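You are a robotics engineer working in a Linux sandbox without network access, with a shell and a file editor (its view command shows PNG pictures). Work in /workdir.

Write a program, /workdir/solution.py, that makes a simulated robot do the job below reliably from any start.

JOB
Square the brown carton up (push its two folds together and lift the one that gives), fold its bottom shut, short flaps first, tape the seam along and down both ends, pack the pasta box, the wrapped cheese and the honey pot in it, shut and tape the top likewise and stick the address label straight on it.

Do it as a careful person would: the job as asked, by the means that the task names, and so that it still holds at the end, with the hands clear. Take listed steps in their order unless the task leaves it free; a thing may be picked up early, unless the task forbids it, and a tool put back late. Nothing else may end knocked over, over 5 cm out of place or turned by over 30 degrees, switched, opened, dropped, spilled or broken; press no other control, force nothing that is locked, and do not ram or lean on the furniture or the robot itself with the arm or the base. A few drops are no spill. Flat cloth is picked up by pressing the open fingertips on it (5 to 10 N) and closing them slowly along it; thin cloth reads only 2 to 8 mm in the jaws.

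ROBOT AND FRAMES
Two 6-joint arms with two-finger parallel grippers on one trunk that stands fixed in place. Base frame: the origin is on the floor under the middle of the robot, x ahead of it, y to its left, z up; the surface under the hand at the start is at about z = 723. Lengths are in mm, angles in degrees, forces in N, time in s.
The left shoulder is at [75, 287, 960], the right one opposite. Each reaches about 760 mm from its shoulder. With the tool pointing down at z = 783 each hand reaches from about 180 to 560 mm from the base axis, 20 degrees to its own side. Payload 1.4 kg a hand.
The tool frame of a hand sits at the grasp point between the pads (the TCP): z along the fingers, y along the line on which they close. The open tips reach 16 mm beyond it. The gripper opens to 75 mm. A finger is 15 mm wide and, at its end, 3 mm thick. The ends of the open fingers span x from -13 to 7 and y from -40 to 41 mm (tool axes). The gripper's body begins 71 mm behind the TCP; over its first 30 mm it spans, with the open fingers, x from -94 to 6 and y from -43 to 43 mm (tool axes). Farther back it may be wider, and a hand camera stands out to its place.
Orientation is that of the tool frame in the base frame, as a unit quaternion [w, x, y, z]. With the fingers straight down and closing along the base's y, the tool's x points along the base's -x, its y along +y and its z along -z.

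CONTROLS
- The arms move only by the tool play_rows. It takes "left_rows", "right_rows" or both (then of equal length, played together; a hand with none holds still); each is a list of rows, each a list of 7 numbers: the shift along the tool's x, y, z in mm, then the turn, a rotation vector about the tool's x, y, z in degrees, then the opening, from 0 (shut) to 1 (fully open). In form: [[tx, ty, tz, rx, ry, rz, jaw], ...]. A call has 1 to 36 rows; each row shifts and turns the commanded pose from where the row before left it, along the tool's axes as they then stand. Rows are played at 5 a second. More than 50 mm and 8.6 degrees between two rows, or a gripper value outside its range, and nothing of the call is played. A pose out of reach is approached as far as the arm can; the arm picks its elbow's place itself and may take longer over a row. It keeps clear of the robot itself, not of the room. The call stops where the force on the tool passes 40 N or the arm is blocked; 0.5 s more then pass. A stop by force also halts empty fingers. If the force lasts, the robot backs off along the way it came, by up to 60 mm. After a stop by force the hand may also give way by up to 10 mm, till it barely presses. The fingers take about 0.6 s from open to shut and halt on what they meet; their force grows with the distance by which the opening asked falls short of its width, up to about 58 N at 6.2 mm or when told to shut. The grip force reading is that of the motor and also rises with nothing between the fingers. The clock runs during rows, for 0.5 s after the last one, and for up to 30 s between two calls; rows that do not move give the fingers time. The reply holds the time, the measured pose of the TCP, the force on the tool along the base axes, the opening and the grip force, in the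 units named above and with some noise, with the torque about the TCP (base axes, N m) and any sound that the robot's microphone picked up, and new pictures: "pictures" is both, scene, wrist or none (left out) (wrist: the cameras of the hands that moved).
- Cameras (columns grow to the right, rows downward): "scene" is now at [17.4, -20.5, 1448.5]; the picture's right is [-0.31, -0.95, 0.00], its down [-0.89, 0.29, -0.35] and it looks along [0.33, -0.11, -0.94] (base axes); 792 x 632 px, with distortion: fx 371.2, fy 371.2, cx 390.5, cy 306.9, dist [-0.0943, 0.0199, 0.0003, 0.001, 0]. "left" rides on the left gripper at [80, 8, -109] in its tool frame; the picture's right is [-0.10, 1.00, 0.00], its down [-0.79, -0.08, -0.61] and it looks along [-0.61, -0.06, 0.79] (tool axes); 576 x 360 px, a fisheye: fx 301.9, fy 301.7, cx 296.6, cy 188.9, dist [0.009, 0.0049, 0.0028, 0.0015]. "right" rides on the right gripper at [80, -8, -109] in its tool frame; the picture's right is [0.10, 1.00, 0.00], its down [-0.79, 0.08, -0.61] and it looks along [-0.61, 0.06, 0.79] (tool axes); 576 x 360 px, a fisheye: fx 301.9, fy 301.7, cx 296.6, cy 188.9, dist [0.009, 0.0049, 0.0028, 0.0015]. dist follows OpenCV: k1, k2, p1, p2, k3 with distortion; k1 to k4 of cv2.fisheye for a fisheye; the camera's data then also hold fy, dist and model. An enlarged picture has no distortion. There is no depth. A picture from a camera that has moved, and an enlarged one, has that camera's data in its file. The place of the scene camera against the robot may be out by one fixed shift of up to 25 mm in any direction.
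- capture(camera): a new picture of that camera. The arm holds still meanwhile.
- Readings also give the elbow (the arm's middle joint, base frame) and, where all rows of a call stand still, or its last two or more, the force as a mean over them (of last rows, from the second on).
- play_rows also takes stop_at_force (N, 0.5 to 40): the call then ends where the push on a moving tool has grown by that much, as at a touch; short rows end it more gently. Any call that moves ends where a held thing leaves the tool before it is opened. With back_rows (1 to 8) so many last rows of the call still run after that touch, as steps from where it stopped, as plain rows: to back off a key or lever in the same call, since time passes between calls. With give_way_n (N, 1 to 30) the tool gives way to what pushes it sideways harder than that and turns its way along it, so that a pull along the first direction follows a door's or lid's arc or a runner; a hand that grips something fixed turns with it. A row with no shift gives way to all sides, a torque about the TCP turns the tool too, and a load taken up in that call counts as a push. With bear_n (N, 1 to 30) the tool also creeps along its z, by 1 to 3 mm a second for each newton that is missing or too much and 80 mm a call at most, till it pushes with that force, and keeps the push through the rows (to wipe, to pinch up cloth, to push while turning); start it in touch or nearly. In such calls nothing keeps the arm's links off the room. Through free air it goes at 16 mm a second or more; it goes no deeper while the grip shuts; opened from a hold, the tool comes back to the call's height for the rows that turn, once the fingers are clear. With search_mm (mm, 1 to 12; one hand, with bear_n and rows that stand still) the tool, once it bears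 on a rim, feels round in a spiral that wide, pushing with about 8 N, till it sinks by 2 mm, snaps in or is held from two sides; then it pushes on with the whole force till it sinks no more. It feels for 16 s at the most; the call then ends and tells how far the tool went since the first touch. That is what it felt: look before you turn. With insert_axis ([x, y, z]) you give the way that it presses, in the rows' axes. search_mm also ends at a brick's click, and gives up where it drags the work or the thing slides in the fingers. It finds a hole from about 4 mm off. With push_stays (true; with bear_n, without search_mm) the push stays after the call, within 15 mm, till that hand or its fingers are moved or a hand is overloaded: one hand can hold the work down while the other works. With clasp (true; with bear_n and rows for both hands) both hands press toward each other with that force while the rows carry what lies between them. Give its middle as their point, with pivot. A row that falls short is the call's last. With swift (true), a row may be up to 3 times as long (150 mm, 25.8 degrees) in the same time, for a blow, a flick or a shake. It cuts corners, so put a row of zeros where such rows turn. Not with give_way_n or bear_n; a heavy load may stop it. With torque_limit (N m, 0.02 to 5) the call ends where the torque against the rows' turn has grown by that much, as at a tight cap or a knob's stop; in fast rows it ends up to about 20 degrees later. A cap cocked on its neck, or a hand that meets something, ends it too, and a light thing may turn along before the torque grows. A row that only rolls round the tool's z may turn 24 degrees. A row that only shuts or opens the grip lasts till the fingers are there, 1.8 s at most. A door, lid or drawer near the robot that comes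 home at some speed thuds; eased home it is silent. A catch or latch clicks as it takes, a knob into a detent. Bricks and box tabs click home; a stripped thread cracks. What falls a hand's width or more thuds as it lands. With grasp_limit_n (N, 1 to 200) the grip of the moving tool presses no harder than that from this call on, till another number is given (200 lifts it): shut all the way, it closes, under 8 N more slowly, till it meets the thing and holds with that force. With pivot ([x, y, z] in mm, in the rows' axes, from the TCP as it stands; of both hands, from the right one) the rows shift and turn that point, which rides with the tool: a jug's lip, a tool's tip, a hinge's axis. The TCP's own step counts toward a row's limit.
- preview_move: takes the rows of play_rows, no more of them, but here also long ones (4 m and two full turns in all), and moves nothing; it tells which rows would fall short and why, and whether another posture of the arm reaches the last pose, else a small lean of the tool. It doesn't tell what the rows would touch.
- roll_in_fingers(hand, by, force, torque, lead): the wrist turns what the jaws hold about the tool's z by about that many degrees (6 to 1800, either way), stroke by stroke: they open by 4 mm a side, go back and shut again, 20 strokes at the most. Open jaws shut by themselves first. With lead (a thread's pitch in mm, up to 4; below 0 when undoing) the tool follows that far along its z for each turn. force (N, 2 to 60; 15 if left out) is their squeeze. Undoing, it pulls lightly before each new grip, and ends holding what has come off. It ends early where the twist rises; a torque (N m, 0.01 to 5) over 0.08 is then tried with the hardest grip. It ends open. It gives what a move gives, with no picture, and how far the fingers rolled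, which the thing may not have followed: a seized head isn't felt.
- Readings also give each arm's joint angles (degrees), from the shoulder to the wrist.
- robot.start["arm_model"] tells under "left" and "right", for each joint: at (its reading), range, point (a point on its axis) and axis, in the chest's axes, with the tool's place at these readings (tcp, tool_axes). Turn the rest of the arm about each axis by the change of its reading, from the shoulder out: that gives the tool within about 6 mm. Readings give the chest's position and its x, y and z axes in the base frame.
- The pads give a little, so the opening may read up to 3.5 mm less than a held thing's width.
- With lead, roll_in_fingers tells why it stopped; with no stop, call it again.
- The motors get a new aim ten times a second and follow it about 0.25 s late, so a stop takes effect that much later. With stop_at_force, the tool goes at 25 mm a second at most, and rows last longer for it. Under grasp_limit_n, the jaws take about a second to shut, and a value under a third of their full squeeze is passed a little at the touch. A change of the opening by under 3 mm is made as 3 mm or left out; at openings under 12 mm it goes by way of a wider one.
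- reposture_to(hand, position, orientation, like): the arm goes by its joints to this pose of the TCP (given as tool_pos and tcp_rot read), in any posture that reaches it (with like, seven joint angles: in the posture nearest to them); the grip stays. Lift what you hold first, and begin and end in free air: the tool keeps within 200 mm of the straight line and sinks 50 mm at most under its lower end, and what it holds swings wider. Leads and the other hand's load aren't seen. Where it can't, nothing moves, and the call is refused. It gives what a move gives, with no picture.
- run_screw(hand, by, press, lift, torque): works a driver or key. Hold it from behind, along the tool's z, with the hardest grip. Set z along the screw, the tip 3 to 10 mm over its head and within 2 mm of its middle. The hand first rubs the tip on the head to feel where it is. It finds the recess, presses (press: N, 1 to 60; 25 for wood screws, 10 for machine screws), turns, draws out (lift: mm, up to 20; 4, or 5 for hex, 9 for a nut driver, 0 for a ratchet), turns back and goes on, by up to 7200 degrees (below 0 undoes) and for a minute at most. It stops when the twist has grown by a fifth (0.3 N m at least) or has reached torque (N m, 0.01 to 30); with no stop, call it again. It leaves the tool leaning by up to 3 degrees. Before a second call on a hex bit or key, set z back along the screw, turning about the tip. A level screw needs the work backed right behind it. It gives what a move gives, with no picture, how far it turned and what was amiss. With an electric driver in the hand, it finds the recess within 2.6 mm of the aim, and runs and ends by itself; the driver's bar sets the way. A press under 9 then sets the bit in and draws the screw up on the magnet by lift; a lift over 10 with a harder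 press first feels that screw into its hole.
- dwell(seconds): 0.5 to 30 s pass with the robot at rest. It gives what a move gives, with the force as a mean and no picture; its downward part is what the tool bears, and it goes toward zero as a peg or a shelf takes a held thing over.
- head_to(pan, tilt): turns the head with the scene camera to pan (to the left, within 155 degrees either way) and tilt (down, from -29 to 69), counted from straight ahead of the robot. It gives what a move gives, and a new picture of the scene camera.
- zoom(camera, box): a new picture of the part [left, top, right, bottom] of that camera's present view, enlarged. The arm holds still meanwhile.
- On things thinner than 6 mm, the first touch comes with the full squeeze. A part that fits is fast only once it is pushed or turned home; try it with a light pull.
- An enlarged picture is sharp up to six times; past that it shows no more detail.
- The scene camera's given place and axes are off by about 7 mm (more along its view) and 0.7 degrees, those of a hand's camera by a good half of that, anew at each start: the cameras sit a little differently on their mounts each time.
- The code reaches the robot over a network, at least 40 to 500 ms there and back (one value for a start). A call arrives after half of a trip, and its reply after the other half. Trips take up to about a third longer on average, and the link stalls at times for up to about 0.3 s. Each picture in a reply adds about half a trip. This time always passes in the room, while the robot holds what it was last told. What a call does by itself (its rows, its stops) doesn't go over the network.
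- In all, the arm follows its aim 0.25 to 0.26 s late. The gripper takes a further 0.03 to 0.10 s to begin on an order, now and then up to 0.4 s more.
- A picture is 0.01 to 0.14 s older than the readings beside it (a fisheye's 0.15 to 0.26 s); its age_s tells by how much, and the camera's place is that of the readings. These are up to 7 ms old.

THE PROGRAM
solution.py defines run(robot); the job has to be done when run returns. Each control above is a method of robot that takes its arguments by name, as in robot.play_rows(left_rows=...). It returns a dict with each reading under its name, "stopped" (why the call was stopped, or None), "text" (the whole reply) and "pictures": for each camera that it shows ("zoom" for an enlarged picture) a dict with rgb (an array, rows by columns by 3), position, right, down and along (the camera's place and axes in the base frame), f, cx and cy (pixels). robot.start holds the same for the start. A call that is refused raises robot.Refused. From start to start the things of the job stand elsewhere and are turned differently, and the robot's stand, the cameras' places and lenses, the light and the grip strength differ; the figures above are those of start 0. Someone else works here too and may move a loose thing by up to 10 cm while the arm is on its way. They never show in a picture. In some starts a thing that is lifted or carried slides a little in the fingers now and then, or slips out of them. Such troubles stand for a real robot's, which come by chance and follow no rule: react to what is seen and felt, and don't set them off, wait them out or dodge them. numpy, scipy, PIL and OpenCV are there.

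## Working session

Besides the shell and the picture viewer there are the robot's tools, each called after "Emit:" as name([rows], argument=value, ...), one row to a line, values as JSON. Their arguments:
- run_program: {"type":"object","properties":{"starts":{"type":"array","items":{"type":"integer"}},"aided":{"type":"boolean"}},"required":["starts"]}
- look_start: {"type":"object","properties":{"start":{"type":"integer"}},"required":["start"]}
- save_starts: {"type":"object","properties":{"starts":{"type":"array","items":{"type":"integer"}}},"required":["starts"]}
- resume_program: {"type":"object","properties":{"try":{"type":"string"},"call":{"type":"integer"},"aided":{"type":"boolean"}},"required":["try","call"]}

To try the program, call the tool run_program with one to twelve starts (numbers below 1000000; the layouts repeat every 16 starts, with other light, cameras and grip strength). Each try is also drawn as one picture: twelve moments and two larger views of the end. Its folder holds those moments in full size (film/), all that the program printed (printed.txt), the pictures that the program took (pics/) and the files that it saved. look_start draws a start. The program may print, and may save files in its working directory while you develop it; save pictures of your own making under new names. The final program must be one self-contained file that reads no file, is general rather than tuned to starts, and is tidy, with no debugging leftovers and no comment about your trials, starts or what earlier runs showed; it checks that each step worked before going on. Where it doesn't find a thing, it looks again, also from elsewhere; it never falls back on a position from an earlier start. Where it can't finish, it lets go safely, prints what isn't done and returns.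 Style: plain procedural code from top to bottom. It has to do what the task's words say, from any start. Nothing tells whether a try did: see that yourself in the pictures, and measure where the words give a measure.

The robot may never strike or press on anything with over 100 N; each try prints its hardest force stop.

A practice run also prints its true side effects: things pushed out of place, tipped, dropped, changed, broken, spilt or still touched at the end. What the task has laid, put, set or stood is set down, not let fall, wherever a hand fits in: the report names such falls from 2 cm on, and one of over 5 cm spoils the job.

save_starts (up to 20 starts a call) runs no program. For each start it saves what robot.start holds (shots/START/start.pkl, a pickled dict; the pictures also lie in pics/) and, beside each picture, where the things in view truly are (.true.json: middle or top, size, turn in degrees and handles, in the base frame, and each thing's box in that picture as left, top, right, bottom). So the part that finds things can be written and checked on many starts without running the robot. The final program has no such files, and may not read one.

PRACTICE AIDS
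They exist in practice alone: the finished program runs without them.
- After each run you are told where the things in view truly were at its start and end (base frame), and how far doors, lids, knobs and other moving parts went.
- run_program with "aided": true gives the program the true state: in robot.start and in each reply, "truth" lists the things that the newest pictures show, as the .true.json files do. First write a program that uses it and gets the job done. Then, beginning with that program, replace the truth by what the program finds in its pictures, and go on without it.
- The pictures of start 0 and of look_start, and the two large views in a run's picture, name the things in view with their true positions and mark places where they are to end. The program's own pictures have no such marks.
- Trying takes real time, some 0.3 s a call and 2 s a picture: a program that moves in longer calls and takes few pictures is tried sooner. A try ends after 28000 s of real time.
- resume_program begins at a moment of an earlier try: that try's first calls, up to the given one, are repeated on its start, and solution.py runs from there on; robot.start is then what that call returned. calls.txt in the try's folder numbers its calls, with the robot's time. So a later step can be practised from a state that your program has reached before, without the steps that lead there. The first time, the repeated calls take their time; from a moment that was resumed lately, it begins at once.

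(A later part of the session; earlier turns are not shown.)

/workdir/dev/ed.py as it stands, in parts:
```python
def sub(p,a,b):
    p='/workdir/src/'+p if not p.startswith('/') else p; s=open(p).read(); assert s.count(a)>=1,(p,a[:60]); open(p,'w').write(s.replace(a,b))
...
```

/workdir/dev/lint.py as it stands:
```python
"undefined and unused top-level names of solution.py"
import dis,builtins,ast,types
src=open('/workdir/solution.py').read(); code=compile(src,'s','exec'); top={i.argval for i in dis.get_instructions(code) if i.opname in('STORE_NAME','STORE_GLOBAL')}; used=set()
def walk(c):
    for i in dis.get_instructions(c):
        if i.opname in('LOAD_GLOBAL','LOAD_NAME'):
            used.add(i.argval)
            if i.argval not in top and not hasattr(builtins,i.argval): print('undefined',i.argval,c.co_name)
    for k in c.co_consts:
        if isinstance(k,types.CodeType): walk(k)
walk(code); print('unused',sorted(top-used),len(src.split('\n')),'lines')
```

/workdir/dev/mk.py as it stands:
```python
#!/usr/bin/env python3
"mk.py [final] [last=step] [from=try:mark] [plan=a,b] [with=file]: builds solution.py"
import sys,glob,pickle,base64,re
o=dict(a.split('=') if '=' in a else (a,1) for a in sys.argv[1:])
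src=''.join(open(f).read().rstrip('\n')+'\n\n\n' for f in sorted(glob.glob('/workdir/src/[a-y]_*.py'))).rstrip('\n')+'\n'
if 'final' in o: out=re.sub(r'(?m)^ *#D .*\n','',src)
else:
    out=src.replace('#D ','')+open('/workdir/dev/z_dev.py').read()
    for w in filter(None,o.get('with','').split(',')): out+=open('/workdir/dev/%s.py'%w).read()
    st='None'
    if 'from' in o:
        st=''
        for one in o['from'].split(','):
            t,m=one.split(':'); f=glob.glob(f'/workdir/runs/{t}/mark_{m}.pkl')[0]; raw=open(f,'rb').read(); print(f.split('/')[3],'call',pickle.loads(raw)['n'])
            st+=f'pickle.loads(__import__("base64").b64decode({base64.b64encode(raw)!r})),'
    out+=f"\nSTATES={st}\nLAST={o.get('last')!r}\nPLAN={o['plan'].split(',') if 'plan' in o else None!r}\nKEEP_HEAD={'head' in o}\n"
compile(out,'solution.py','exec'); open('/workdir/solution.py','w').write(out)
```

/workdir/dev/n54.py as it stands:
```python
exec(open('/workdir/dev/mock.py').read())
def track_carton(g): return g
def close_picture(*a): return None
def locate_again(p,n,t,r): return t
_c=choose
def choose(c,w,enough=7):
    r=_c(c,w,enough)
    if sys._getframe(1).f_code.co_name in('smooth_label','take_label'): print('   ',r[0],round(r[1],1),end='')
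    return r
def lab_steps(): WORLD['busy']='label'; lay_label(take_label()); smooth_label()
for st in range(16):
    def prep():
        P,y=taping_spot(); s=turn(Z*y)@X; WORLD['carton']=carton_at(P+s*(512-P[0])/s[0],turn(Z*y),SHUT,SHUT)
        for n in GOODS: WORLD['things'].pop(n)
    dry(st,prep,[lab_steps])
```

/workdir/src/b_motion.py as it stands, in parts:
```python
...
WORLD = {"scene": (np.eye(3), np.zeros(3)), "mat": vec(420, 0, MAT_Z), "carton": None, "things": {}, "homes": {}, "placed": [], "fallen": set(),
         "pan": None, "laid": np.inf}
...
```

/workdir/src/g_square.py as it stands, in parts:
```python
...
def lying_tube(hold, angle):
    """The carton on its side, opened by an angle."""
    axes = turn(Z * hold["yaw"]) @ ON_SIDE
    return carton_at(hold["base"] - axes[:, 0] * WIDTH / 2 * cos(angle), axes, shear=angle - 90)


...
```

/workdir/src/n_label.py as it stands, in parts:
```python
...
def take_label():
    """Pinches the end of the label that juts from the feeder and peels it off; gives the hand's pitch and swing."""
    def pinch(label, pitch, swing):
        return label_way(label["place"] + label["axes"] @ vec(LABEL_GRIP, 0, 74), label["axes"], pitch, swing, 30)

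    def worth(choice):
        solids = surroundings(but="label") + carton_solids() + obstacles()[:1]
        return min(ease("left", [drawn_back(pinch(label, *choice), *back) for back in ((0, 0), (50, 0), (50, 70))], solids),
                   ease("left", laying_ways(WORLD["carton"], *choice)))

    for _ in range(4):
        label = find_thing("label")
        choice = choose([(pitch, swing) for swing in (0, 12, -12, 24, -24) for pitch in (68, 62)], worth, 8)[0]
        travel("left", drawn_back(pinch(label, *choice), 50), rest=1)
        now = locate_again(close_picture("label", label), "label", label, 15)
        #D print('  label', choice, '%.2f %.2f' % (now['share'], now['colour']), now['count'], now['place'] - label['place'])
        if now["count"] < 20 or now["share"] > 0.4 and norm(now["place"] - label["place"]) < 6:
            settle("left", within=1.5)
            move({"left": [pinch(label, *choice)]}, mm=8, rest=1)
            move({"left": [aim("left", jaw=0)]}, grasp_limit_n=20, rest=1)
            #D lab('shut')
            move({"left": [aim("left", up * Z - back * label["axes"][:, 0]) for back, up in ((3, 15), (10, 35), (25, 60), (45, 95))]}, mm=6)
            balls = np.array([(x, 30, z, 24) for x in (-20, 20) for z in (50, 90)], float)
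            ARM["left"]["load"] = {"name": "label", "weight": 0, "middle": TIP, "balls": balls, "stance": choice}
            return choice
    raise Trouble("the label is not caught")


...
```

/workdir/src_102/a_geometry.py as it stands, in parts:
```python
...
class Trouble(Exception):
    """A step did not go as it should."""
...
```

```bash
cd /workdir && python3 - <<'E'
exec(open('dev/ed.py').read())
sub('n_label.py','for swing in (0, 12, -12, 24, -24) for pitch','for swing in (0, -6, 6, -12, 12, -18, 18, -24, 24) for pitch')
E
python3 dev/n54.py; cat > dev/x6.py <<'E'

_carry_tube=carry_tube; _raise_fold=raise_fold; FORCED=[0]
def carry_tube(hold):
    if not FORCED[0]: FORCED[0]=1; raise Trouble('forced')
    return _carry_tube(hold)
def raise_fold(hold,angle):
    if not FORCED[0] and round(WORLD['mat'][1]/50+0.3)%2: FORCED[0]=1; WORLD['carton']=lying_tube(hold,60); raise Trouble('forced early')
    return _raise_fold(hold,angle)
E
python3 dev/mk.py last=square_up with=x6 && python3 dev/lint.py
```

```text
    (62, 0) 13.7    (20, 50, -90) 6.70
    (68, -12) 9.1    (20, 50, -90) 9.01
    (68, -12) 11.0    (20, 50, -90) 9.02
    (68, 0) 13.3    (20, 50, -90) 7.63 lab_steps:spare 1 travell;
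    (68, 0) 25.2    (20, 50, -90) 7.64
    (68, 0) 12.6    (20, 50, -90) 7.65 lab_steps:spare 2 travell;
    (68, 6) 10.1    (20, 50, -90) 6.66
    (68, 0) 9.2    (20, 50, -90) 7.67 lab_steps:spare 2 travell;
    (68, 0) 18.1    (20, 50, -90) 7.68 lab_steps:spare 1 travell;
    (68, 0) 22.1    (20, 50, -90) 7.69 lab_steps:spare 1 travell;
    (68, 0) 16.8    (20, 50, -90) 7.610 lab_steps:spare 2 travell;
    (68, 18) 10.3    (20, 50, -80) 5.011
    (68, 0) 23.8    (20, 50, -90) 7.612 lab_steps:spare 1 travell;
    (68, 0) 9.2    (20, 50, -90) 7.613 lab_steps:spare 2 travell;
    (62, 0) 13.5    (20, 50, -90) 6.714
    (62, 0) 10.3    (20, 50, -90) 6.715 lab_steps:room 6 smooth_labelr;
unused ['SHOTS', '__doc__', 'far_end', 'run'] 2640 lines
```

Emit:
run_program(starts=[16,18,19,21,26,33,28,31], aided=true)

```text
start 16: the program ran to its end; ended at 267 s after 114 calls; force stops 0; side effects: none; picture: runs/103_start16/film.png
truly, at the start (base frame, mm): brown carton middle [355.0, -35.0, 725.0], turned -90.0 degrees; pasta box middle [340.0, 210.0, 750.0], turned -87.0 degrees; brown carton inside top [310.0, -35.0, 806.0], turned -90.0 degrees; wrapped cheese middle [230.0, 200.0, 740.0], turned -147.0 degrees; honey pot middle [317.0, -559.0, 751.0], turned -86.0 degrees; address label middle [480.0, 200.0, 795.0], turned -90.0 degrees; brown carton back wall middle [355.0, -195.0, 734.0], turned to 178.0 degrees (shut 90.0, open 0.0); brown carton back bottom flap middle [264.0, -195.0, 734.0], turned to 0.0 degrees (shut 90.0, open 0.0); brown carton front bottom flap middle [264.0, -35.0, 725.0], turned to 0.0 degrees (shut 90.0, open 0.0); brown carton left wall middle [355.0, 5.0, 731.0], turned to 2.0 degrees (shut 90.0, open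 0.0); brown carton left bottom flap middle [268.0, 5.0, 731.0], turned to 0.0 degrees (shut 90.0, open 0.0); brown carton back top flap middle [446.0, -195.0, 734.0], turned to 0.0 degrees (shut 90.0, open 0.0); brown carton front top flap middle [446.0, -35.0, 725.0], turned to 0.0 degrees (shut 90.0, open 0.0); brown carton left top flap middle [442.0, 5.0, 731.0], turned to 0.0 degrees (shut 90.0, open 0.0); label feeder middle [506.0, 200.0, 757.0], turned -90.0 degrees; red tape gun middle [358.0, -420.0, 749.0], turned 0.0 degrees
truly, at the end (base frame, mm): brown carton middle [414.0, -57.0, 725.0], turned -111.0 degrees; pasta box middle [339.0, 210.0, 750.0], turned -88.0 degrees; brown carton inside top [372.0, -41.0, 806.0], turned -111.0 degrees; wrapped cheese middle [230.0, 200.0, 740.0], turned -147.0 degrees; honey pot middle [317.0, -559.0, 751.0], turned -86.0 degrees; address label middle [480.0, 200.0, 795.0], turned -90.0 degrees; red tape gun middle [358.0, -420.0, 749.0], turned 0.0 degrees; carton leaflet middle [649.0, -425.0, 853.0], turned -90.0 degrees; brown carton right top flap middle [451.0, -202.0, 807.0], turned to -0.9 degrees (shut 90.0, open 0.0); brown carton right wall middle [370.0, -169.0, 807.0], turned to 91.0 degrees (shut 90.0, open 0.0); brown carton right bottom flap middle [288.0, -137.0, 807.0], turned to -0.1 degrees (shut 90.0, open 0.0); label feeder middle [506.0, 200.0, 757.0], turned -90.0 degrees
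truly, parts that move: brown carton back wall turns from 90 (shut) to 0 (open) degrees: 178 at the start, 45 to 178 on the way, 89 at the end; brown carton back bottom flap turns from 90 (shut) to 0 (open) degrees: 0 at the start, 0 to 0.1 on the way, 0.1 at the end; brown carton front bottom flap turns from 90 (shut) to 0 (open) degrees: 0 at the start, 0 to 0.6 on the way, 0.6 at the end; brown carton left wall turns from 90 (shut) to 0 (open) degrees: 2 at the start, 2 to 135 on the way, 91 at the end; brown carton left bottom flap turns from 90 (shut) to 0 (open) degrees: 0 at the start, 0 to 0 on the way, 0 at the end; brown carton back top flap turns from 90 (shut) to 0 (open) degrees: 0 at the start, 0 to 0.3 on the way, 0.3 at the end; brown carton front top flap turns from 90 (shut) to 0 (open) degrees: 0 at the start, 0 to 5 on the way, 1.1 at the end; brown carton left top flap turns from 90 (shut) to 0 (open) degrees: 0 at the start, 0 to 0 on the way, 0 at the end

start 18: the program ran to its end; ended at 512 s after 185 calls; force stops 0; side effects: none; picture: runs/103_start18/film.png
truly, at the start (base frame, mm): pasta box middle [483.0, 317.0, 750.0], turned 14.0 degrees; brown carton inside top [503.0, 112.0, 806.0], turned -116.0 degrees; wrapped cheese middle [380.0, 429.0, 740.0], turned -72.0 degrees; honey pot middle [539.0, -402.0, 751.0], turned 1.0 degrees; address label middle [729.0, 291.0, 795.0], turned -79.0 degrees; brown carton back bottom flap middle [392.0, -12.0, 734.0], turned to 0.0 degrees (shut 90.0, open 0.0); brown carton back wall middle [474.0, -52.0, 734.0], turned to 178.0 degrees (shut 90.0, open 0.0); brown carton left bottom flap middle [482.0, 166.0, 731.0], turned to 0.0 degrees (shut 90.0, open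 0.0); brown carton front bottom flap middle [461.0, 132.0, 725.0], turned to 0.0 degrees (shut 90.0, open 0.0); brown carton back top flap middle [556.0, -91.0, 734.0], turned to 0.0 degrees (shut 90.0, open 0.0); brown carton left wall middle [561.0, 128.0, 731.0], turned to 2.0 degrees (shut 90.0, open 0.0); red tape gun middle [519.0, -293.0, 749.0], turned -1.0 degrees; brown carton front top flap middle [626.0, 53.0, 725.0], turned to 0.0 degrees (shut 90.0, open 0.0); brown carton left top flap middle [639.0, 90.0, 731.0], turned to 0.0 degrees (shut 90.0, open 0.0)
truly, at the end (base frame, mm): brown carton middle [462.0, -29.0, 725.0], turned -98.0 degrees; pasta box middle [483.0, 317.0, 750.0], turned 14.0 degrees; brown carton inside top [418.0, -23.0, 806.0], turned -98.0 degrees; wrapped cheese middle [380.0, 429.0, 740.0], turned -72.0 degrees; honey pot middle [534.0, -420.0, 751.0], turned -8.0 degrees; address label middle [729.0, 291.0, 795.0], turned -79.0 degrees; red tape gun middle [536.0, -346.0, 749.0], turned -20.0 degrees; brown carton right bottom flap middle [360.0, -133.0, 806.0], turned to 0.1 degrees (shut 90.0, open 0.0); brown carton right wall middle [446.0, -145.0, 807.0], turned to 93.2 degrees (shut 90.0, open 0.0)
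truly, parts that move: brown carton back bottom flap turns from 90 (shut) to 0 (open) degrees: 0 at the start, 0 to 0 on the way, 0 at the end; brown carton back wall turns from 90 (shut) to 0 (open) degrees: 178 at the start, 45 to 178 on the way, 86.8 at the end; brown carton left bottom flap turns from 90 (shut) to 0 (open) degrees: 0 at the start, 0 to 0.1 on the way, 0.1 at the end; brown carton front bottom flap turns from 90 (shut) to 0 (open) degrees: 0 at the start, 0 to 4.9 on the way, 1.1 at the end; brown carton back top flap turns from 90 (shut) to 0 (open) degrees: 0 at the start, 0 to 0 on the way, 0 at the end; brown carton left wall turns from 90 (shut) to 0 (open) degrees: 2 at the start, 2 to 135 on the way, 93.2 at the end; brown carton front top flap turns from 90 (shut) to 0 (open) degrees: 0 at the start, 0 to 1.9 on the way, 1.1 at the end; brown carton left top flap turns from 90 (shut) to 0 (open) degrees: 0 at the start, 0 to 7.8 on the way, 1.3 at the end

start 19: the program ran to its end; ended at 331 s after 147 calls; force stops 0; side effects: none; picture: runs/103_start19/film.png
truly, at the start (base frame, mm): pasta box middle [572.0, 415.0, 750.0], turned 106.0 degrees; brown carton inside top [463.0, 145.0, 806.0], turned -100.0 degrees; wrapped cheese middle [368.0, 443.0, 740.0], turned 52.0 degrees; honey pot middle [415.0, -390.0, 751.0], turned -172.0 degrees; address label middle [760.0, 305.0, 795.0], turned -84.0 degrees; brown carton back bottom flap middle [388.0, -4.0, 734.0], turned to 0.0 degrees (shut 90.0, open 0.0); brown carton back wall middle [478.0, -21.0, 734.0], turned to 178.0 degrees (shut 90.0, open 0.0); brown carton left bottom flap middle [428.0, 192.0, 731.0], turned to 0.0 degrees (shut 90.0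, open 0.0); brown carton front bottom flap middle [417.0, 153.0, 725.0], turned to 0.0 degrees (shut 90.0, open 0.0); brown carton left wall middle [514.0, 176.0, 731.0], turned to 2.0 degrees (shut 90.0, open 0.0); brown carton back top flap middle [568.0, -37.0, 734.0], turned to 0.0 degrees (shut 90.0, open 0.0); red tape gun middle [524.0, -251.0, 749.0], turned -4.0 degrees; brown carton front top flap middle [596.0, 120.0, 725.0], turned to 0.0 degrees (shut 90.0, open 0.0); brown carton left top flap middle [600.0, 161.0, 731.0], turned to 0.0 degrees (shut 90.0, open 0.0)
truly, at the end (base frame, mm): brown carton middle [465.0, -24.0, 725.0], turned -98.0 degrees; pasta box middle [572.0, 415.0, 750.0], turned 106.0 degrees; brown carton inside top [421.0, -18.0, 806.0], turned -98.0 degrees; wrapped cheese middle [368.0, 443.0, 740.0], turned 52.0 degrees; honey pot middle [415.0, -390.0, 751.0], turned -172.0 degrees; address label middle [760.0, 305.0, 795.0], turned -84.0 degrees; red tape gun middle [524.0, -251.0, 749.0], turned -4.0 degrees; brown carton right bottom flap middle [362.0, -128.0, 806.0], turned to -0.1 degrees (shut 90.0, open 0.0); brown carton right wall middle [448.0, -140.0, 807.0], turned to 93.3 degrees (shut 90.0, open 0.0)
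truly, parts that move: brown carton back bottom flap turns from 90 (shut) to 0 (open) degrees: 0 at the start, 0 to 0.1 on the way, 0.1 at the end; brown carton back wall turns from 90 (shut) to 0 (open) degrees: 178 at the start, 45 to 178 on the way, 86.7 at the end; brown carton left bottom flap turns from 90 (shut) to 0 (open) degrees: 0 at the start, 0 to 0 on the way, -0 at the end; brown carton front bottom flap turns from 90 (shut) to 0 (open) degrees: 0 at the start, 0 to 0.1 on the way, 0.1 at the end; brown carton left wall turns from 90 (shut) to 0 (open) degrees: 2 at the start, 2 to 135 on the way, 93.3 at the end; brown carton back top flap turns from 90 (shut) to 0 (open) degrees: 0 at the start, 0 to 0.1 on the way, 0.1 at the end; brown carton front top flap turns from 90 (shut) to 0 (open) degrees: 0 at the start, 0 to 0 on the way, 0 at the end; brown carton left top flap turns from 90 (shut) to 0 (open) degrees: 0 at the start, 0 to 0.4 on the way, 0.4 at the end

start 21: the program ran to its end; ended at 302 s after 116 calls; force stops 0; side effects: none; picture: runs/103_start21/film.png
truly, at the start (base frame, mm): brown carton middle [347.0, 25.0, 725.0], turned -69.0 degrees; pasta box middle [386.0, 385.0, 750.0], turned -60.0 degrees; brown carton inside top [306.0, 9.0, 806.0], turned -69.0 degrees; wrapped cheese middle [281.0, 316.0, 740.0], turned -72.0 degrees; honey pot middle [280.0, -481.0, 751.0], turned 53.0 degrees; address label middle [569.0, 311.0, 795.0], turned -81.0 degrees; brown carton back bottom flap middle [321.0, -157.0, 734.0], turned to 0.0 degrees (shut 90.0, open 0.0); brown carton back wall middle [406.0, -124.0, 734.0], turned to 178.0 degrees (shut 90.0, open 0.0); brown carton front bottom flap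 middle [262.0, -8.0, 725.0], turned to 0.0 degrees (shut 90.0, open 0.0); brown carton left bottom flap middle [251.0, 30.0, 731.0], turned to 0.0 degrees (shut 90.0, open 0.0); brown carton left wall middle [333.0, 62.0, 731.0], turned to 2.0 degrees (shut 90.0, open 0.0); brown carton back top flap middle [491.0, -91.0, 734.0], turned to 0.0 degrees (shut 90.0, open 0.0); brown carton front top flap middle [432.0, 58.0, 725.0], turned to 0.0 degrees (shut 90.0, open 0.0); brown carton left top flap middle [414.0, 94.0, 731.0], turned to 0.0 degrees (shut 90.0, open 0.0); label feeder middle [595.0, 315.0, 757.0], turned -81.0 degrees; red tape gun middle [411.0, -343.0, 749.0], turned -4.0 degrees
truly, at the end (base frame, mm): brown carton middle [434.0, 3.0, 725.0], turned -104.0 degrees; pasta box middle [386.0, 385.0, 750.0], turned -60.0 degrees; brown carton inside top [390.0, 14.0, 806.0], turned -104.0 degrees; wrapped cheese middle [281.0, 316.0, 740.0], turned -72.0 degrees; honey pot middle [280.0, -481.0, 751.0], turned 53.0 degrees; address label middle [569.0, 311.0, 795.0], turned -81.0 degrees; red tape gun middle [411.0, -343.0, 749.0], turned -4.0 degrees; label feeder middle [595.0, 315.0, 757.0], turned -81.0 degrees; brown carton left bottom flap middle [380.0, 147.0, 806.0], turned to 0.0 degrees (shut 90.0, open 0.0)
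truly, parts that move: brown carton back bottom flap turns from 90 (shut) to 0 (open) degrees: 0 at the start, 0 to 0.1 on the way, 0.1 at the end; brown carton back wall turns from 90 (shut) to 0 (open) degrees: 178 at the start, 45 to 178 on the way, 86.7 at the end; brown carton front bottom flap turns from 90 (shut) to 0 (open) degrees: 0 at the start, 0 to 0.2 on the way, 0.1 at the end; brown carton left bottom flap turns from 90 (shut) to 0 (open) degrees: 0 at the start, 0 to 0 on the way, 0 at the end; brown carton left wall turns from 90 (shut) to 0 (open) degrees: 2 at the start, 2 to 135 on the way, 93.3 at the end; brown carton back top flap turns from 90 (shut) to 0 (open) degrees: 0 at the start, 0 to 0.1 on the way, 0.1 at the end; brown carton front top flap turns from 90 (shut) to 0 (open) degrees: 0 at the start, 0 to 0 on the way, 0 at the end; brown carton left top flap turns from 90 (shut) to 0 (open) degrees: 0 at the start, 0 to 0 on the way, 0 at the end

start 26: the program ran to its end; ended at 285 s after 128 calls; force stops 0; side effects: none; picture: runs/103_start26/film.png
truly, at the start (base frame, mm): pasta box middle [517.0, 396.0, 750.0], turned 133.0 degrees; brown carton inside top [407.0, 114.0, 806.0], turned -91.0 degrees; wrapped cheese middle [321.0, 364.0, 740.0], turned 144.0 degrees; honey pot middle [398.0, -456.0, 751.0], turned 46.0 degrees; address label middle [665.0, 279.0, 795.0], turned -112.0 degrees; brown carton back bottom flap middle [356.0, -45.0, 734.0], turned to 0.0 degrees (shut 90.0, open 0.0); brown carton front bottom flap middle [360.0, 115.0, 725.0], turned to 0.0 degrees (shut 90.0, open 0.0); brown carton back wall middle [448.0, -47.0, 734.0], turned to 178.0 degrees (shut 90.0,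 open 0.0); brown carton left bottom flap middle [365.0, 155.0, 731.0], turned to 0.0 degrees (shut 90.0, open 0.0); brown carton left wall middle [452.0, 153.0, 731.0], turned to 2.0 degrees (shut 90.0, open 0.0); brown carton back top flap middle [539.0, -50.0, 734.0], turned to 0.0 degrees (shut 90.0, open 0.0); brown carton front top flap middle [543.0, 110.0, 725.0], turned to 0.0 degrees (shut 90.0, open 0.0); brown carton left top flap middle [540.0, 150.0, 731.0], turned to 0.0 degrees (shut 90.0, open 0.0); red tape gun middle [443.0, -330.0, 749.0], turned 4.0 degrees
truly, at the end (base frame, mm): brown carton middle [477.0, -2.0, 725.0], turned -97.0 degrees; pasta box middle [517.0, 396.0, 750.0], turned 133.0 degrees; brown carton inside top [433.0, 3.0, 806.0], turned -97.0 degrees; wrapped cheese middle [321.0, 364.0, 740.0], turned 144.0 degrees; honey pot middle [398.0, -456.0, 751.0], turned 46.0 degrees; address label middle [665.0, 279.0, 795.0], turned -112.0 degrees; red tape gun middle [443.0, -330.0, 749.0], turned 4.0 degrees; brown carton left bottom flap middle [405.0, 134.0, 806.0], turned to 0.0 degrees (shut 90.0, open 0.0)
truly, parts that move: brown carton back bottom flap turns from 90 (shut) to 0 (open) degrees: 0 at the start, 0 to 0.1 on the way, 0.1 at the end; brown carton front bottom flap turns from 90 (shut) to 0 (open) degrees: 0 at the start, 0 to 0 on the way, 0 at the end; brown carton back wall turns from 90 (shut) to 0 (open) degrees: 178 at the start, 45 to 178 on the way, 86.7 at the end; brown carton left bottom flap turns from 90 (shut) to 0 (open) degrees: 0 at the start, 0 to 0 on the way, 0 at the end; brown carton left wall turns from 90 (shut) to 0 (open) degrees: 2 at the start, 2 to 135 on the way, 93.3 at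 the end; brown carton back top flap turns from 90 (shut) to 0 (open) degrees: 0 at the start, 0 to 0.1 on the way, 0.1 at the end; brown carton front top flap turns from 90 (shut) to 0 (open) degrees: 0 at the start, 0 to 0 on the way, 0 at the end; brown carton left top flap turns from 90 (shut) to 0 (open) degrees: 0 at the start, 0 to 0 on the way, 0 at the end

start 33: the program ran to its end; ended at 289 s after 129 calls; force stops 0; side effects: none; picture: runs/103_start33/film.png
truly, at the start (base frame, mm): brown carton middle [347.0, -33.0, 725.0], turned -71.0 degrees; pasta box middle [466.0, 378.0, 750.0], turned -25.0 degrees; brown carton inside top [305.0, -48.0, 806.0], turned -71.0 degrees; wrapped cheese middle [313.0, 285.0, 740.0], turned -74.0 degrees; honey pot middle [277.0, -519.0, 751.0], turned 102.0 degrees; address label middle [634.0, 184.0, 795.0], turned -87.0 degrees; brown carton back wall middle [400.0, -184.0, 734.0], turned to 178.0 degrees (shut 90.0, open 0.0); brown carton back bottom flap middle [314.0, -214.0, 734.0], turned to 0.0 degrees (shut 90.0, open 0.0); brown carton back top flap middle [486.0, -154.0, 734.0], turned to 0.0 degrees (shut 90.0, open 0.0); brown carton front bottom flap middle [261.0, -63.0, 725.0], turned to 0.0 degrees (shut 90.0, open 0.0); brown carton left wall middle [334.0, 5.0, 731.0], turned to 2.0 degrees (shut 90.0, open 0.0); brown carton left bottom flap middle [251.0, -24.0, 731.0], turned to 0.0 degrees (shut 90.0, open 0.0); brown carton front top flap middle [433.0, -3.0, 725.0], turned to 0.0 degrees (shut 90.0, open 0.0); brown carton left top flap middle [416.0, 34.0, 731.0], turned to 0.0 degrees (shut 90.0, open 0.0); red tape gun middle [406.0, -376.0, 749.0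], turned 0.0 degrees; carton leaflet middle [721.0, -298.0, 853.0], turned -86.0 degrees
truly, at the end (base frame, mm): brown carton middle [403.0, -15.0, 725.0], turned -97.0 degrees; pasta box middle [466.0, 378.0, 750.0], turned -25.0 degrees; brown carton inside top [359.0, -9.0, 806.0], turned -97.0 degrees; wrapped cheese middle [313.0, 285.0, 740.0], turned -74.0 degrees; honey pot middle [277.0, -519.0, 751.0], turned 102.0 degrees; address label middle [634.0, 184.0, 795.0], turned -87.0 degrees; red tape gun middle [406.0, -376.0, 749.0], turned 0.0 degrees; brown carton right wall middle [383.0, -166.0, 800.0], turned to 67.2 degrees (shut 90.0, open 0.0); brown carton right bottom flap middle [297.0, -155.0, 800.0], turned to -0.0 degrees (shut 90.0, open 0.0); brown carton right top flap middle [470.0, -177.0, 800.0], turned to 0.0 degrees (shut 90.0, open 0.0)
truly, parts that move: brown carton back wall turns from 90 (shut) to 0 (open) degrees: 178 at the start, 61.1 to 178 on the way, 112.8 at the end; brown carton back bottom flap turns from 90 (shut) to 0 (open) degrees: 0 at the start, 0 to 0.2 on the way, 0.2 at the end; brown carton back top flap turns from 90 (shut) to 0 (open) degrees: 0 at the start, 0 to 0.1 on the way, 0.1 at the end; brown carton front bottom flap turns from 90 (shut) to 0 (open) degrees: 0 at the start, 0 to 1.2 on the way, 1.2 at the end; brown carton left wall turns from 90 (shut) to 0 (open) degrees: 2 at the start, 2 to 118.9 on the way, 67.2 at the end; brown carton left bottom flap turns from 90 (shut) to 0 (open) degrees: 0 at the start, 0 to 0.1 on the way, 0.1 at the end; brown carton front top flap turns from 90 (shut) to 0 (open) degrees: 0 at the start, 0 to 2.2 on the way, 1.3 at the end; brown carton left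 top flap turns from 90 (shut) to 0 (open) degrees: 0 at the start, 0 to 0.1 on the way, 0.1 at the end

start 28: the program ran to its end; ended at 308 s after 132 calls; force stops 0; side effects: none; picture: runs/103_start28/film.png
truly, at the start (base frame, mm): brown carton middle [450.0, 67.0, 725.0], turned -87.0 degrees; pasta box middle [507.0, 426.0, 750.0], turned 89.0 degrees; brown carton inside top [406.0, 65.0, 806.0], turned -87.0 degrees; wrapped cheese middle [390.0, 324.0, 740.0], turned -136.0 degrees; honey pot middle [480.0, -476.0, 751.0], turned -87.0 degrees; address label middle [664.0, 313.0, 795.0], turned -95.0 degrees; brown carton back bottom flap middle [368.0, -97.0, 734.0], turned to 0.0 degrees (shut 90.0, open 0.0); brown carton back wall middle [459.0, -92.0, 734.0], turned to 178.0 degrees (shut 90.0, open 0.0); brown carton front bottom flap middle [359.0, 62.0, 725.0], turned to 0.0 degrees (shut 90.0, open 0.0); brown carton left bottom flap middle [361.0, 102.0, 731.0], turned to 0.0 degrees (shut 90.0, open 0.0); brown carton back top flap middle [550.0, -88.0, 734.0], turned to 0.0 degrees (shut 90.0, open 0.0); brown carton left wall middle [448.0, 107.0, 731.0], turned to 2.0 degrees (shut 90.0, open 0.0); brown carton front top flap middle [541.0, 72.0, 725.0], turned to 0.0 degrees (shut 90.0, open 0.0); brown carton left top flap middle [535.0, 112.0, 731.0], turned to 0.0 degrees (shut 90.0, open 0.0); red tape gun middle [489.0, -322.0, 749.0], turned 0.0 degrees
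truly, at the end (base frame, mm): brown carton middle [462.0, -36.0, 725.0], turned -99.0 degrees; pasta box middle [507.0, 426.0, 750.0], turned 89.0 degrees; brown carton inside top [418.0, -29.0, 806.0], turned -99.0 degrees; wrapped cheese middle [390.0, 324.0, 740.0], turned -136.0 degrees; honey pot middle [480.0, -476.0, 751.0], turned -87.0 degrees; address label middle [664.0, 313.0, 795.0], turned -95.0 degrees; red tape gun middle [489.0, -322.0, 749.0], turned 0.0 degrees; brown carton right bottom flap middle [357.0, -137.0, 806.0], turned to -0.1 degrees (shut 90.0, open 0.0); brown carton right wall middle [443.0, -151.0, 807.0], turned to 93.4 degrees (shut 90.0, open 0.0)
truly, parts that move: brown carton back bottom flap turns from 90 (shut) to 0 (open) degrees: 0 at the start, 0 to 0.1 on the way, 0.1 at the end; brown carton back wall turns from 90 (shut) to 0 (open) degrees: 178 at the start, 45 to 178 on the way, 86.6 at the end; brown carton front bottom flap turns from 90 (shut) to 0 (open) degrees: 0 at the start, 0 to 0.1 on the way, 0.1 at the end; brown carton left bottom flap turns from 90 (shut) to 0 (open) degrees: 0 at the start, 0 to 0 on the way, -0 at the end; brown carton back top flap turns from 90 (shut) to 0 (open) degrees: 0 at the start, 0 to 0.1 on the way, 0.1 at the end; brown carton left wall turns from 90 (shut) to 0 (open) degrees: 2 at the start, 2 to 135 on the way, 93.4 at the end; brown carton front top flap turns from 90 (shut) to 0 (open) degrees: 0 at the start, 0 to 0.3 on the way, 0.3 at the end; brown carton left top flap turns from 90 (shut) to 0 (open) degrees: 0 at the start, 0 to 0 on the way, -0 at the end

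start 31: the program ran to its end; ended at 541 s after 203 calls; force stops 0; side effects: none; picture: runs/103_start31/film.png
truly, at the start (base frame, mm): pasta box middle [294.0, 333.0, 750.0], turned 56.0 degrees; brown carton inside top [389.0, 115.0, 806.0], turned -98.0 degrees; wrapped cheese middle [317.0, 467.0, 740.0], turned -90.0 degrees; honey pot middle [435.0, -445.0, 751.0], turned 113.0 degrees; address label middle [511.0, 359.0, 795.0], turned -82.0 degrees; brown carton back bottom flap middle [322.0, -37.0, 734.0], turned to 0.0 degrees (shut 90.0, open 0.0); brown carton left bottom flap middle [352.0, 160.0, 731.0], turned to 0.0 degrees (shut 90.0, open 0.0); brown carton back wall middle [412.0, -49.0, 734.0], turned to 178.0 degrees (shut 90.0, open 0.0); brown carton front bottom flap middle [343.0, 121.0, 725.0], turned to 0.0 degrees (shut 90.0, open 0.0); brown carton left wall middle [439.0, 149.0, 731.0], turned to 2.0 degrees (shut 90.0, open 0.0); brown carton back top flap middle [503.0, -62.0, 734.0], turned to 0.0 degrees (shut 90.0, open 0.0); label feeder middle [537.0, 363.0, 757.0], turned -82.0 degrees; brown carton left top flap middle [526.0, 137.0, 731.0], turned to 0.0 degrees (shut 90.0, open 0.0); brown carton front top flap middle [524.0, 97.0, 725.0], turned to 0.0 degrees (shut 90.0, open 0.0); red tape gun middle [429.0, -296.0, 749.0], turned -1.0 degrees
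truly, at the end (base frame, mm): brown carton middle [483.0, -37.0, 725.0], turned -102.0 degrees; pasta box middle [294.0, 333.0, 750.0], turned 56.0 degrees; brown carton inside top [439.0, -28.0, 806.0], turned -102.0 degrees; wrapped cheese middle [317.0, 467.0, 740.0], turned -90.0 degrees; honey pot middle [435.0, -445.0, 751.0], turned 113.0 degrees; address label middle [511.0, 359.0, 795.0], turned -82.0 degrees; red tape gun middle [427.0, -354.0, 749.0], turned -24.0 degrees; label feeder middle [537.0, 363.0, 757.0], turned -82.0 degrees; brown carton right bottom flap middle [373.0, -134.0, 806.0], turned to 0.0 degrees (shut 90.0, open 0.0); brown carton right wall middle [459.0, -152.0, 807.0], turned to 93.1 degrees (shut 90.0, open 0.0)
truly, parts that move: brown carton back bottom flap turns from 90 (shut) to 0 (open) degrees: 0 at the start, 0 to 0 on the way, 0 at the end; brown carton left bottom flap turns from 90 (shut) to 0 (open) degrees: 0 at the start, 0 to 3.8 on the way, 1.3 at the end; brown carton back wall turns from 90 (shut) to 0 (open) degrees: 178 at the start, 45 to 178 on the way, 86.9 at the end; brown carton front bottom flap turns from 90 (shut) to 0 (open) degrees: 0 at the start, 0 to 0.3 on the way, 0.3 at the end; brown carton left wall turns from 90 (shut) to 0 (open) degrees: 2 at the start, 2 to 135 on the way, 93.1 at the end; brown carton back top flap turns from 90 (shut) to 0 (open) degrees: 0 at the start, 0 to 0 on the way, 0 at the end; brown carton left top flap turns from 90 (shut) to 0 (open) degrees: 0 at the start, 0 to 0.2 on the way, 0.2 at the end; brown carton front top flap turns from 90 (shut) to 0 (open) degrees: 0 at the start, 0 to 2.3 on the way, 1.2 at the end
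```

```bash
cd /workdir && for s in 18 31 33; do echo == $s; sed -n '/MARK survey/,$p' runs/103_start$s/log.txt | grep -v "^Trouble\|  flat" | cut -c1-125 | sed 's/B 0.*//; s/B -0.*//'; done
```

```text
== 18
MARK survey 63 t 144 19:14
  folds -10 {'left': (([20., 15.,  0.]), 10), 'right': (([10., 15.,  0.]), 30)}
  sq #78 -1.0 2 7 [-6. -1. -2.] [6. 6. 3.] 396.8 [-10. -10.   4.] | [510.  23. 730.] yaw 64 wall 2 
  sq #80 -1.0 2 29 [-14.  -7.  -6.] [11.  9.  5.] 383.7 [-15. -20.   2.] | [511.  22. 730.] yaw 64 wall 2 
  sq #82 -1.0 10 29 [-14.  -7.  -6.] [13.  8.  1.] 382.4 [-11. -21.  -4.] | [512.  22. 738.] yaw 65 wall 8 
  sq #84 -1.0 27 12 [-8. -2. -3.] [12.  3. -0.] 384.6 [ -6. -12.  -1.] | [516.  28. 762.] yaw 65 wall 26 
RETRY square_up 84 forced early
  fail #85 | [516.  28. 762.] yaw 65 wall 26 
  carton #93 [513.  21. 732.] yaw -25 sh -85 [-2.  0. -2. -0.] 0.24 0.74 c1.00 | [512.  19. 730.] yaw 66 wall 2 
  folds -10 {'left': (([20., 15.,  0.]), 10), 'right': (([10., 15.,  0.]), 27)}
  sq #98 -7 4.8 12 [-7.  5. -3.] [38. 42. 19.] 358.3 [-7. -4.  2.] | [512.  19. 730.] yaw 66 wall 2 
  open #100 [-5.  6. -3.] [20. 33.  6.] [-9. -6. -2.] | [512.  19. 730.] yaw 66 wall 2 
  carried #102 [465.   0. 723.] [-11. -24.   7.] [11. 27.  0.] [ 7.  3. -1.] -6.8 222.0 | [493.  -6. 732.] yaw 74 wall 3 
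  alone #106 [-1. 19. -7.] [0. 1. 1.] | [493.  -6. 731.] yaw 74 wall 3 
  leant #109 132 [-19. -29. -19.] [-4. -2.  0.] | [493.  -6. 731.] yaw 74 wall 3 
  carton #115 [402.  84. 807.] yaw -0 sh 1 [ 1. -0. -8.  0.] 0.28 0.36 c0.89 | [493.  -6. 731.] yaw 74 wall 3 
RETRY square_up 115 the carton is not as it should be
  fail #116 | [493.  -6. 731.] yaw 74 wall 3 
  carton #120 [494.  -5. 733.] yaw -16 sh -85 [-3. -0. -2.  3.] 0.27 0.74 c1.00 | [493.  -6. 731.] yaw 74 wall 3 
  folds -10 {'left': (([10., 25.,  0.]), 15), 'right': (([10., 15.,  0.]), 17)}
  sq #125 -7 5.3 12 [-4.  6. -2.] [25. 38. 14.] 370.7 [-2. -0.  1.] | [493.  -6. 731.] yaw 74 wall 3 
  open #127 [-3.  7. -2.] [14. 31.  5.] [-8. -5. -2.] | [493.  -6. 731.] yaw 74 wall 3 
  carried #129 [465.   0. 723.] [-14. -21.   5.] [10. 27.  1.] [ 1.  2. -2.] -6.2 224.9 | [ 472. -100.  736.] yaw -88 wall 5 
  alone #133 [-1. 18. -7.] [-6. -2. -1.] | [472. -99. 734.] yaw -88 wall 5 
  leant #136 132 [-18. -29. -19.] [-4. -3.  0.] | [472. -99. 734.] yaw -88 wall 5 
  carton #142 [466. -33. 807.] yaw 0 sh -5 [ 0. -0.  5.  0.] 0.31 0.33 c1.00 | [472. -99. 734.] yaw -88 wall 5 
RETRY square_up 142 the carton is not as it should be
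  fail #143 | [472. -99. 734.] yaw -88 wall 5 
  carton #147 [ 474. -100.  734.] yaw 2 sh -84 [-4.  0. -4.  0.] 0.32 0.66 c1.00 | [472. -99. 734.] yaw -88 wall 5 
  folds 25 {'left': (([10., 25.,  0.]), 48), 'right': (([30., 15.,  0.]), -2)}
  sq #152 -7 6.0 12 [-8.  9. -2.] [-3. 23.  3.] 393.3 [ 2. -8.  1.] | [469. -82. 734.] yaw -87 wall 5 
  open #154 [-7. 10. -2.] [ 2. 18.  4.] [-5. -5.  9.] | [469. -19. 807.] yaw -87 wall 79 
  carried #156 [465.   0. 723.] [-11. -19.   4.] [36. 21. 12.] [-3. -5.  6.] -0.3 231.5 | [452. -17. 812.] yaw -87 wall 95 B 
  alone #160 [14. 27.  4.] [-2. -2. 16.] | [452. -20. 806.] yaw -83 wall 90 
  leant #163 132 [-5. -0. -3.] [-2.  2. 19.] | [447.  31. 783.] yaw -84 wall 135 
  carton #167 [455. -33. 807.] yaw 6 sh -5 [ 0.  1. -2.  0.] 0.76 0.76 c1.00 | [454. -33. 806.] yaw -84 wall 84 
  carried #172 [465.   0. 723.] [ -6. -22.   8.] [ 3. 20. -1.] [ 8.  1. -0.] -9.6 230.9 | [460. -15. 807.] yaw 80 wall 104 B 
  alone #176 [ 0. 19. -7.] [5. 1. 0.] | [458. -22. 806.] yaw 81 wall 99 
  leant #179 138.0 [-15. -26.  -2.] [-2. -8. 24.] | [465.  24. 783.] yaw 81 wall 135 
  carton #183 [465. -22. 807.] yaw -8 sh 2 [-0. -2. -2.  0.] 0.74 0.74 c1.00 | [461. -20. 806.] yaw 82 wall 93 
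MARK square_up 184 t 509 19:21
== 31
MARK survey 63 t 140 19:14
  folds -10 {'left': (([20., 15.,  0.]), 9), 'right': (([10., 15.,  0.]), 15)}
  sq #73 -1.0 2 7 [-7.  3. -3.] [10. 24.  6.] 385.0 [-4. -2.  2.] | [423.  30. 730.] yaw 83 wall 2 
  folds -10 {'left': (([20., 15.,  0.]), 8), 'right': (([10., 15.,  0.]), 15)}
  sq #85 -2.5 2 7 [-7.  2. -3.] [ 6. 10.  2.] 397.9 [-3. -6.  4.] | [424.  36. 730.] yaw 83 wall 2 
  sq #87 -2.5 2 29 [-12.  -3.  -5.] [11. 17.  6.] 385.6 [ -4. -24.  -1.] | [426.  36. 730.] yaw 83 wall 2 
  sq #89 -2.5 10 29 [-12.  -3.  -5.] [19. 17.  5.] 384.5 [ -4. -27.  -3.] | [430.  36. 740.] yaw 84 wall 10 
  sq #91 -2.5 27 12 [-8.  0. -4.] [17. 10.  0.] 386.3 [  0. -11.  -1.] | [430.  42. 762.] yaw 84 wall 26 
RETRY square_up 91 forced early
  fail #92 | [430.  42. 762.] yaw 84 wall 26 
  carton #100 [433.  37. 732.] yaw -5 sh -85 [-3. -0. -2.  2.] 0.23 0.75 c1.00 | [431.  34. 730.] yaw 85 wall 2 
  folds -10 {'left': (([20., 15.,  0.]), 7), 'right': (([10., 15.,  0.]), 15)}
  sq #105 -7 4.7 12 [-7.  5. -3.] [15. 40. 14.] 372.5 [-4. -4.  2.] | [431.  34. 730.] yaw 85 wall 2 
  open #107 [-6.  6. -3.] [ 8. 31.  7.] [-7. -5. -2.] | [431.  34. 730.] yaw 85 wall 2 
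  carried #109 [450.   0. 723.] [ -3. -26.  12.] [10. 26.  4.] [-7. -2. -2.] -8.9 222.5 | [428.   1. 732.] yaw 86 wall 4 
  alone #113 [-1. 18. -5.] [-1.  1.  1.] | [428.   1. 732.] yaw 86 wall 4 
  leant #116 132 [-20. -30. -17.] [-3. -3.  0.] | [428.   1. 732.] yaw 86 wall 4 
  carton #122 [336.  82. 807.] yaw 0 sh 1 [4. 0. 0. 0.] 0.23 0.35 c0.86 | [428.   1. 732.] yaw 86 wall 4 
RETRY square_up 122 the carton is not as it should be
  fail #123 | [428.   1. 732.] yaw 86 wall 4 
  carton #127 [431.   4. 734.] yaw -4 sh -84 [-4.  2. -3.  4.] 0.23 0.73 c1.00 | [428.   1. 732.] yaw 86 wall 4 
  folds -10 {'left': (([20., 25.,  0.]), 8), 'right': (([30., 15.,  0.]), 10)}
  sq #132 -7 6.0 12 [-6.  8. -4.] [ 9. 40. 15.] 375.6 [-4. -2.  3.] | [428.   1. 732.] yaw 86 wall 4 
  open #134 [-6.  8. -4.] [-1. 31.  5.] [-4. -6. -1.] | [428.   1. 732.] yaw 86 wall 4 
  carried #136 [450.   0. 723.] [ -5. -29.  14.] [10. 26.  5.] [-8. -3. -2.] -8.8 219.3 | [430. -26. 733.] yaw 85 wall 4 
  alone #140 [-0. 18. -5.] [-2. -1.  0.] | [430. -26. 733.] yaw 85 wall 4 
  leant #143 132 [-21. -30. -16.] [-4. -3. -0.] | [430. -26. 733.] yaw 85 wall 4 
  carton #149 [ 613. -154.  807.] yaw -87 sh 5 [ 0. -3. -4.  0.] 0.23 0.36 c1.00 | [430. -26. 733.] yaw 85 wall 4 
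RETRY square_up 149 the carton is not as it should be
  fail #150 | [430. -26. 733.] yaw 85 wall 4 
  carton #154 [432. -23. 734.] yaw -5 sh -84 [-4. -0. -2.  3.] 0.23 0.73 c1.00 | [430. -26. 733.] yaw 85 wall 4 
  folds -25 {'left': (([10., 25.,  0.]), 16), 'right': (([30., 15.,  0.]), 11)}
  sq #159 -7 6.2 12 [-3.  6. -3.] [ 8. 38. 13.] 376.2 [-2. -2.  3.] | [430. -26. 733.] yaw 85 wall 4 
  open #161 [-3.  7. -3.] [ 0. 30.  6.] [-4. -5. -1.] | [430. -26. 733.] yaw 85 wall 4 
  carried #163 [450.   0. 723.] [ -5. -27.  11.] [10. 26.  6.] [-7. -1. -1.] -8.6 221.7 | [ 449. -107.  738.] yaw 88 wall 6 B
  alone #167 [-1. 17. -4.] [-3.  1. -0.] | [ 449. -106.  735.] yaw 88 wall 6 
  leant #170 132 [-20. -31. -16.] [-3. -3.  0.] | [ 449. -106.  735.] yaw 88 wall 6 
  carton #176 [ 457. -184.  806.] yaw -2 sh 6 [0. 3. 1. 0.] 0.30 0.37 c1.00 | [ 449. -106.  735.] yaw 88 wall 6 
RETRY square_up 176 the carton is not as it should be
  fail #177 | [ 449. -106.  735.] yaw 88 wall 6 
  carton #181 [ 452. -103.  735.] yaw -1 sh -83 [-3. -0. -3.  2.] 0.29 0.69 c1.00 | [ 449. -106.  735.] yaw 88 wall 6 
  folds -40 {'left': (([10., 25.,  0.]), 51), 'right': (([20., 15.,  0.]), -1)}
  sq #186 -7 6.9 12 [-6.  7. -3.] [-6. 20.  3.] 394.7 [-0. -7.  3.] | [451. -92. 734.] yaw 86 wall 5 
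  open #188 [-6.  8. -3.] [ 3. 19.  4.] [-4. -6.  1.] | [460. -28. 806.] yaw 85 wall 81 B 4 0 0 0 T 0 -0 0 0
  carried #190 [450.   0. 723.] [ -7. -22.   8.] [ 9. 20.  6.] [-7. -4.  4.] -7.9 231.8 | [487. -30. 816.] yaw 77 wall 99 B 4
  alone #194 [ 4. 26.  4.] [ 1.  1. 13.] | [484. -31. 806.] yaw 78 wall 92 B 2 0 0 0 T 0 -0 2 0
  leant #197 132 [-0. -1. -3.] [-0.  3. 16.] | [494.  18. 783.] yaw 78 wall 135 B 1 0 0 0 T 0 0 1 0
  carton #201 [486. -31. 807.] yaw -12 sh 3 [ 2. -1. -2.  0.] 0.83 0.83 c1.00 | [484. -33. 806.] yaw 78 wall 93 B 1 0 0 0 T 0
MARK square_up 202 t 538 19:21
== 33
MARK survey 63 t 135 19:14
  folds 40 {'left': (([10., 25.,  0.]), 24), 'right': (([10., 15.,  0.]), 3)}
  sq #74 -1.0 2 7 [-7.  4. -3.] [-9. 12. -3.] 399.6 [ 8. -5. -2.] | [ 368. -100.  730.] yaw -71 wall 2 
  sq #76 -1.0 2 29 [-5.  0. -1.] [-14.  19.  -4.] 387.1 [ 10. -24.   1.] | [ 368. -100.  730.] yaw -71 wall 2 
  sq #78 -1.0 10 29 [-5.  1. -1.] [-14.  18.  -7.] 387.2 [ 10. -24.  -2.] | [ 367. -100.  738.] yaw -71 wall 2 
  sq #80 -1.0 27 12 [-7.  3. -3.] [ 0.  7. -7.] 395.6 [ 11. -11.  -0.] | [371. -96. 761.] yaw -69 wall 2 
  sq #82 -1.0 8 5 [-8.  4. -4.] [-9. 10.  0.] 401.2 [-0. -1.  2.] | [ 367. -100.  740.] yaw -71 wall 2 
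  folds 40 {'left': (([10., 25.,  0.]), 27), 'right': (([ 0., 15.,  0.]), 4)}
  sq #92 0.1 2 7 [-9.  4. -3.] [-6. 13. -2.] 399.7 [ 8. -5. -0.] | [367. -96. 730.] yaw -71 wall 2 
  sq #94 0.1 2 29 [-7.  1. -2.] [-11.  20.  -2.] 388.4 [ 10. -21.  -2.] | [366. -96. 730.] yaw -71 wall 2 
  sq #96 0.1 10 29 [-7.  1. -2.] [-13.  18.  -8.] 388.0 [ 13. -23.  -2.] | [364. -95. 738.] yaw -71 wall 8 
  sq #98 0.1 27 12 [-8.  4. -3.] [-7. 13. -5.] 389.1 [-1. -8. -1.] | [364. -88. 762.] yaw -71 wall 26 
RETRY square_up 98 forced early
  fail #99 | [364. -88. 762.] yaw -71 wall 26 
  carton #107 [378. -98. 727.] yaw 19 sh -88 [-7.  0. -6.  3.] 0.22 0.70 c1.00 | [369. -97. 730.] yaw -71 wall 2 
  folds 40 {'left': (([10., 25.,  0.]), 22), 'right': (([10., 15.,  0.]), 7)}
  sq #112 -7 1.7 12 [-10.   8.  -3.] [-14.  20.  -0.] 395.5 [ 9. -7. -2.] | [360. -82. 730.] yaw -71 wall 2 
  open #114 [-11.   9.  -4.] [-15.  15.  -4.] [ 8. -2.  0.] | [336. -20. 808.] yaw -71 wall 81 
  carried #116 [450. -70. 723.] [ -1. -24.   9.] [ 2. 17. -1.] [ 8. -3.  0.] -10.9 234.9 | [385. -67. 816.] yaw -71 wall 100 
  alone #120 [ 1. 16. -7.] [ 4.  0. -1.] | [400. -78. 806.] yaw 80 wall 80 
  leant #123 132 [ 3. 20. -0.] [-1.  6. 15.] | [411.  23. 798.] yaw 82 wall 119 
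  carton #127 [398. -75. 807.] yaw -8 sh 1 [2. 1. 2. 0.] 0.53 0.53 c1.00 | [399. -46. 800.] yaw 83 wall 67 
MARK square_up 128 t 286 19:17
```

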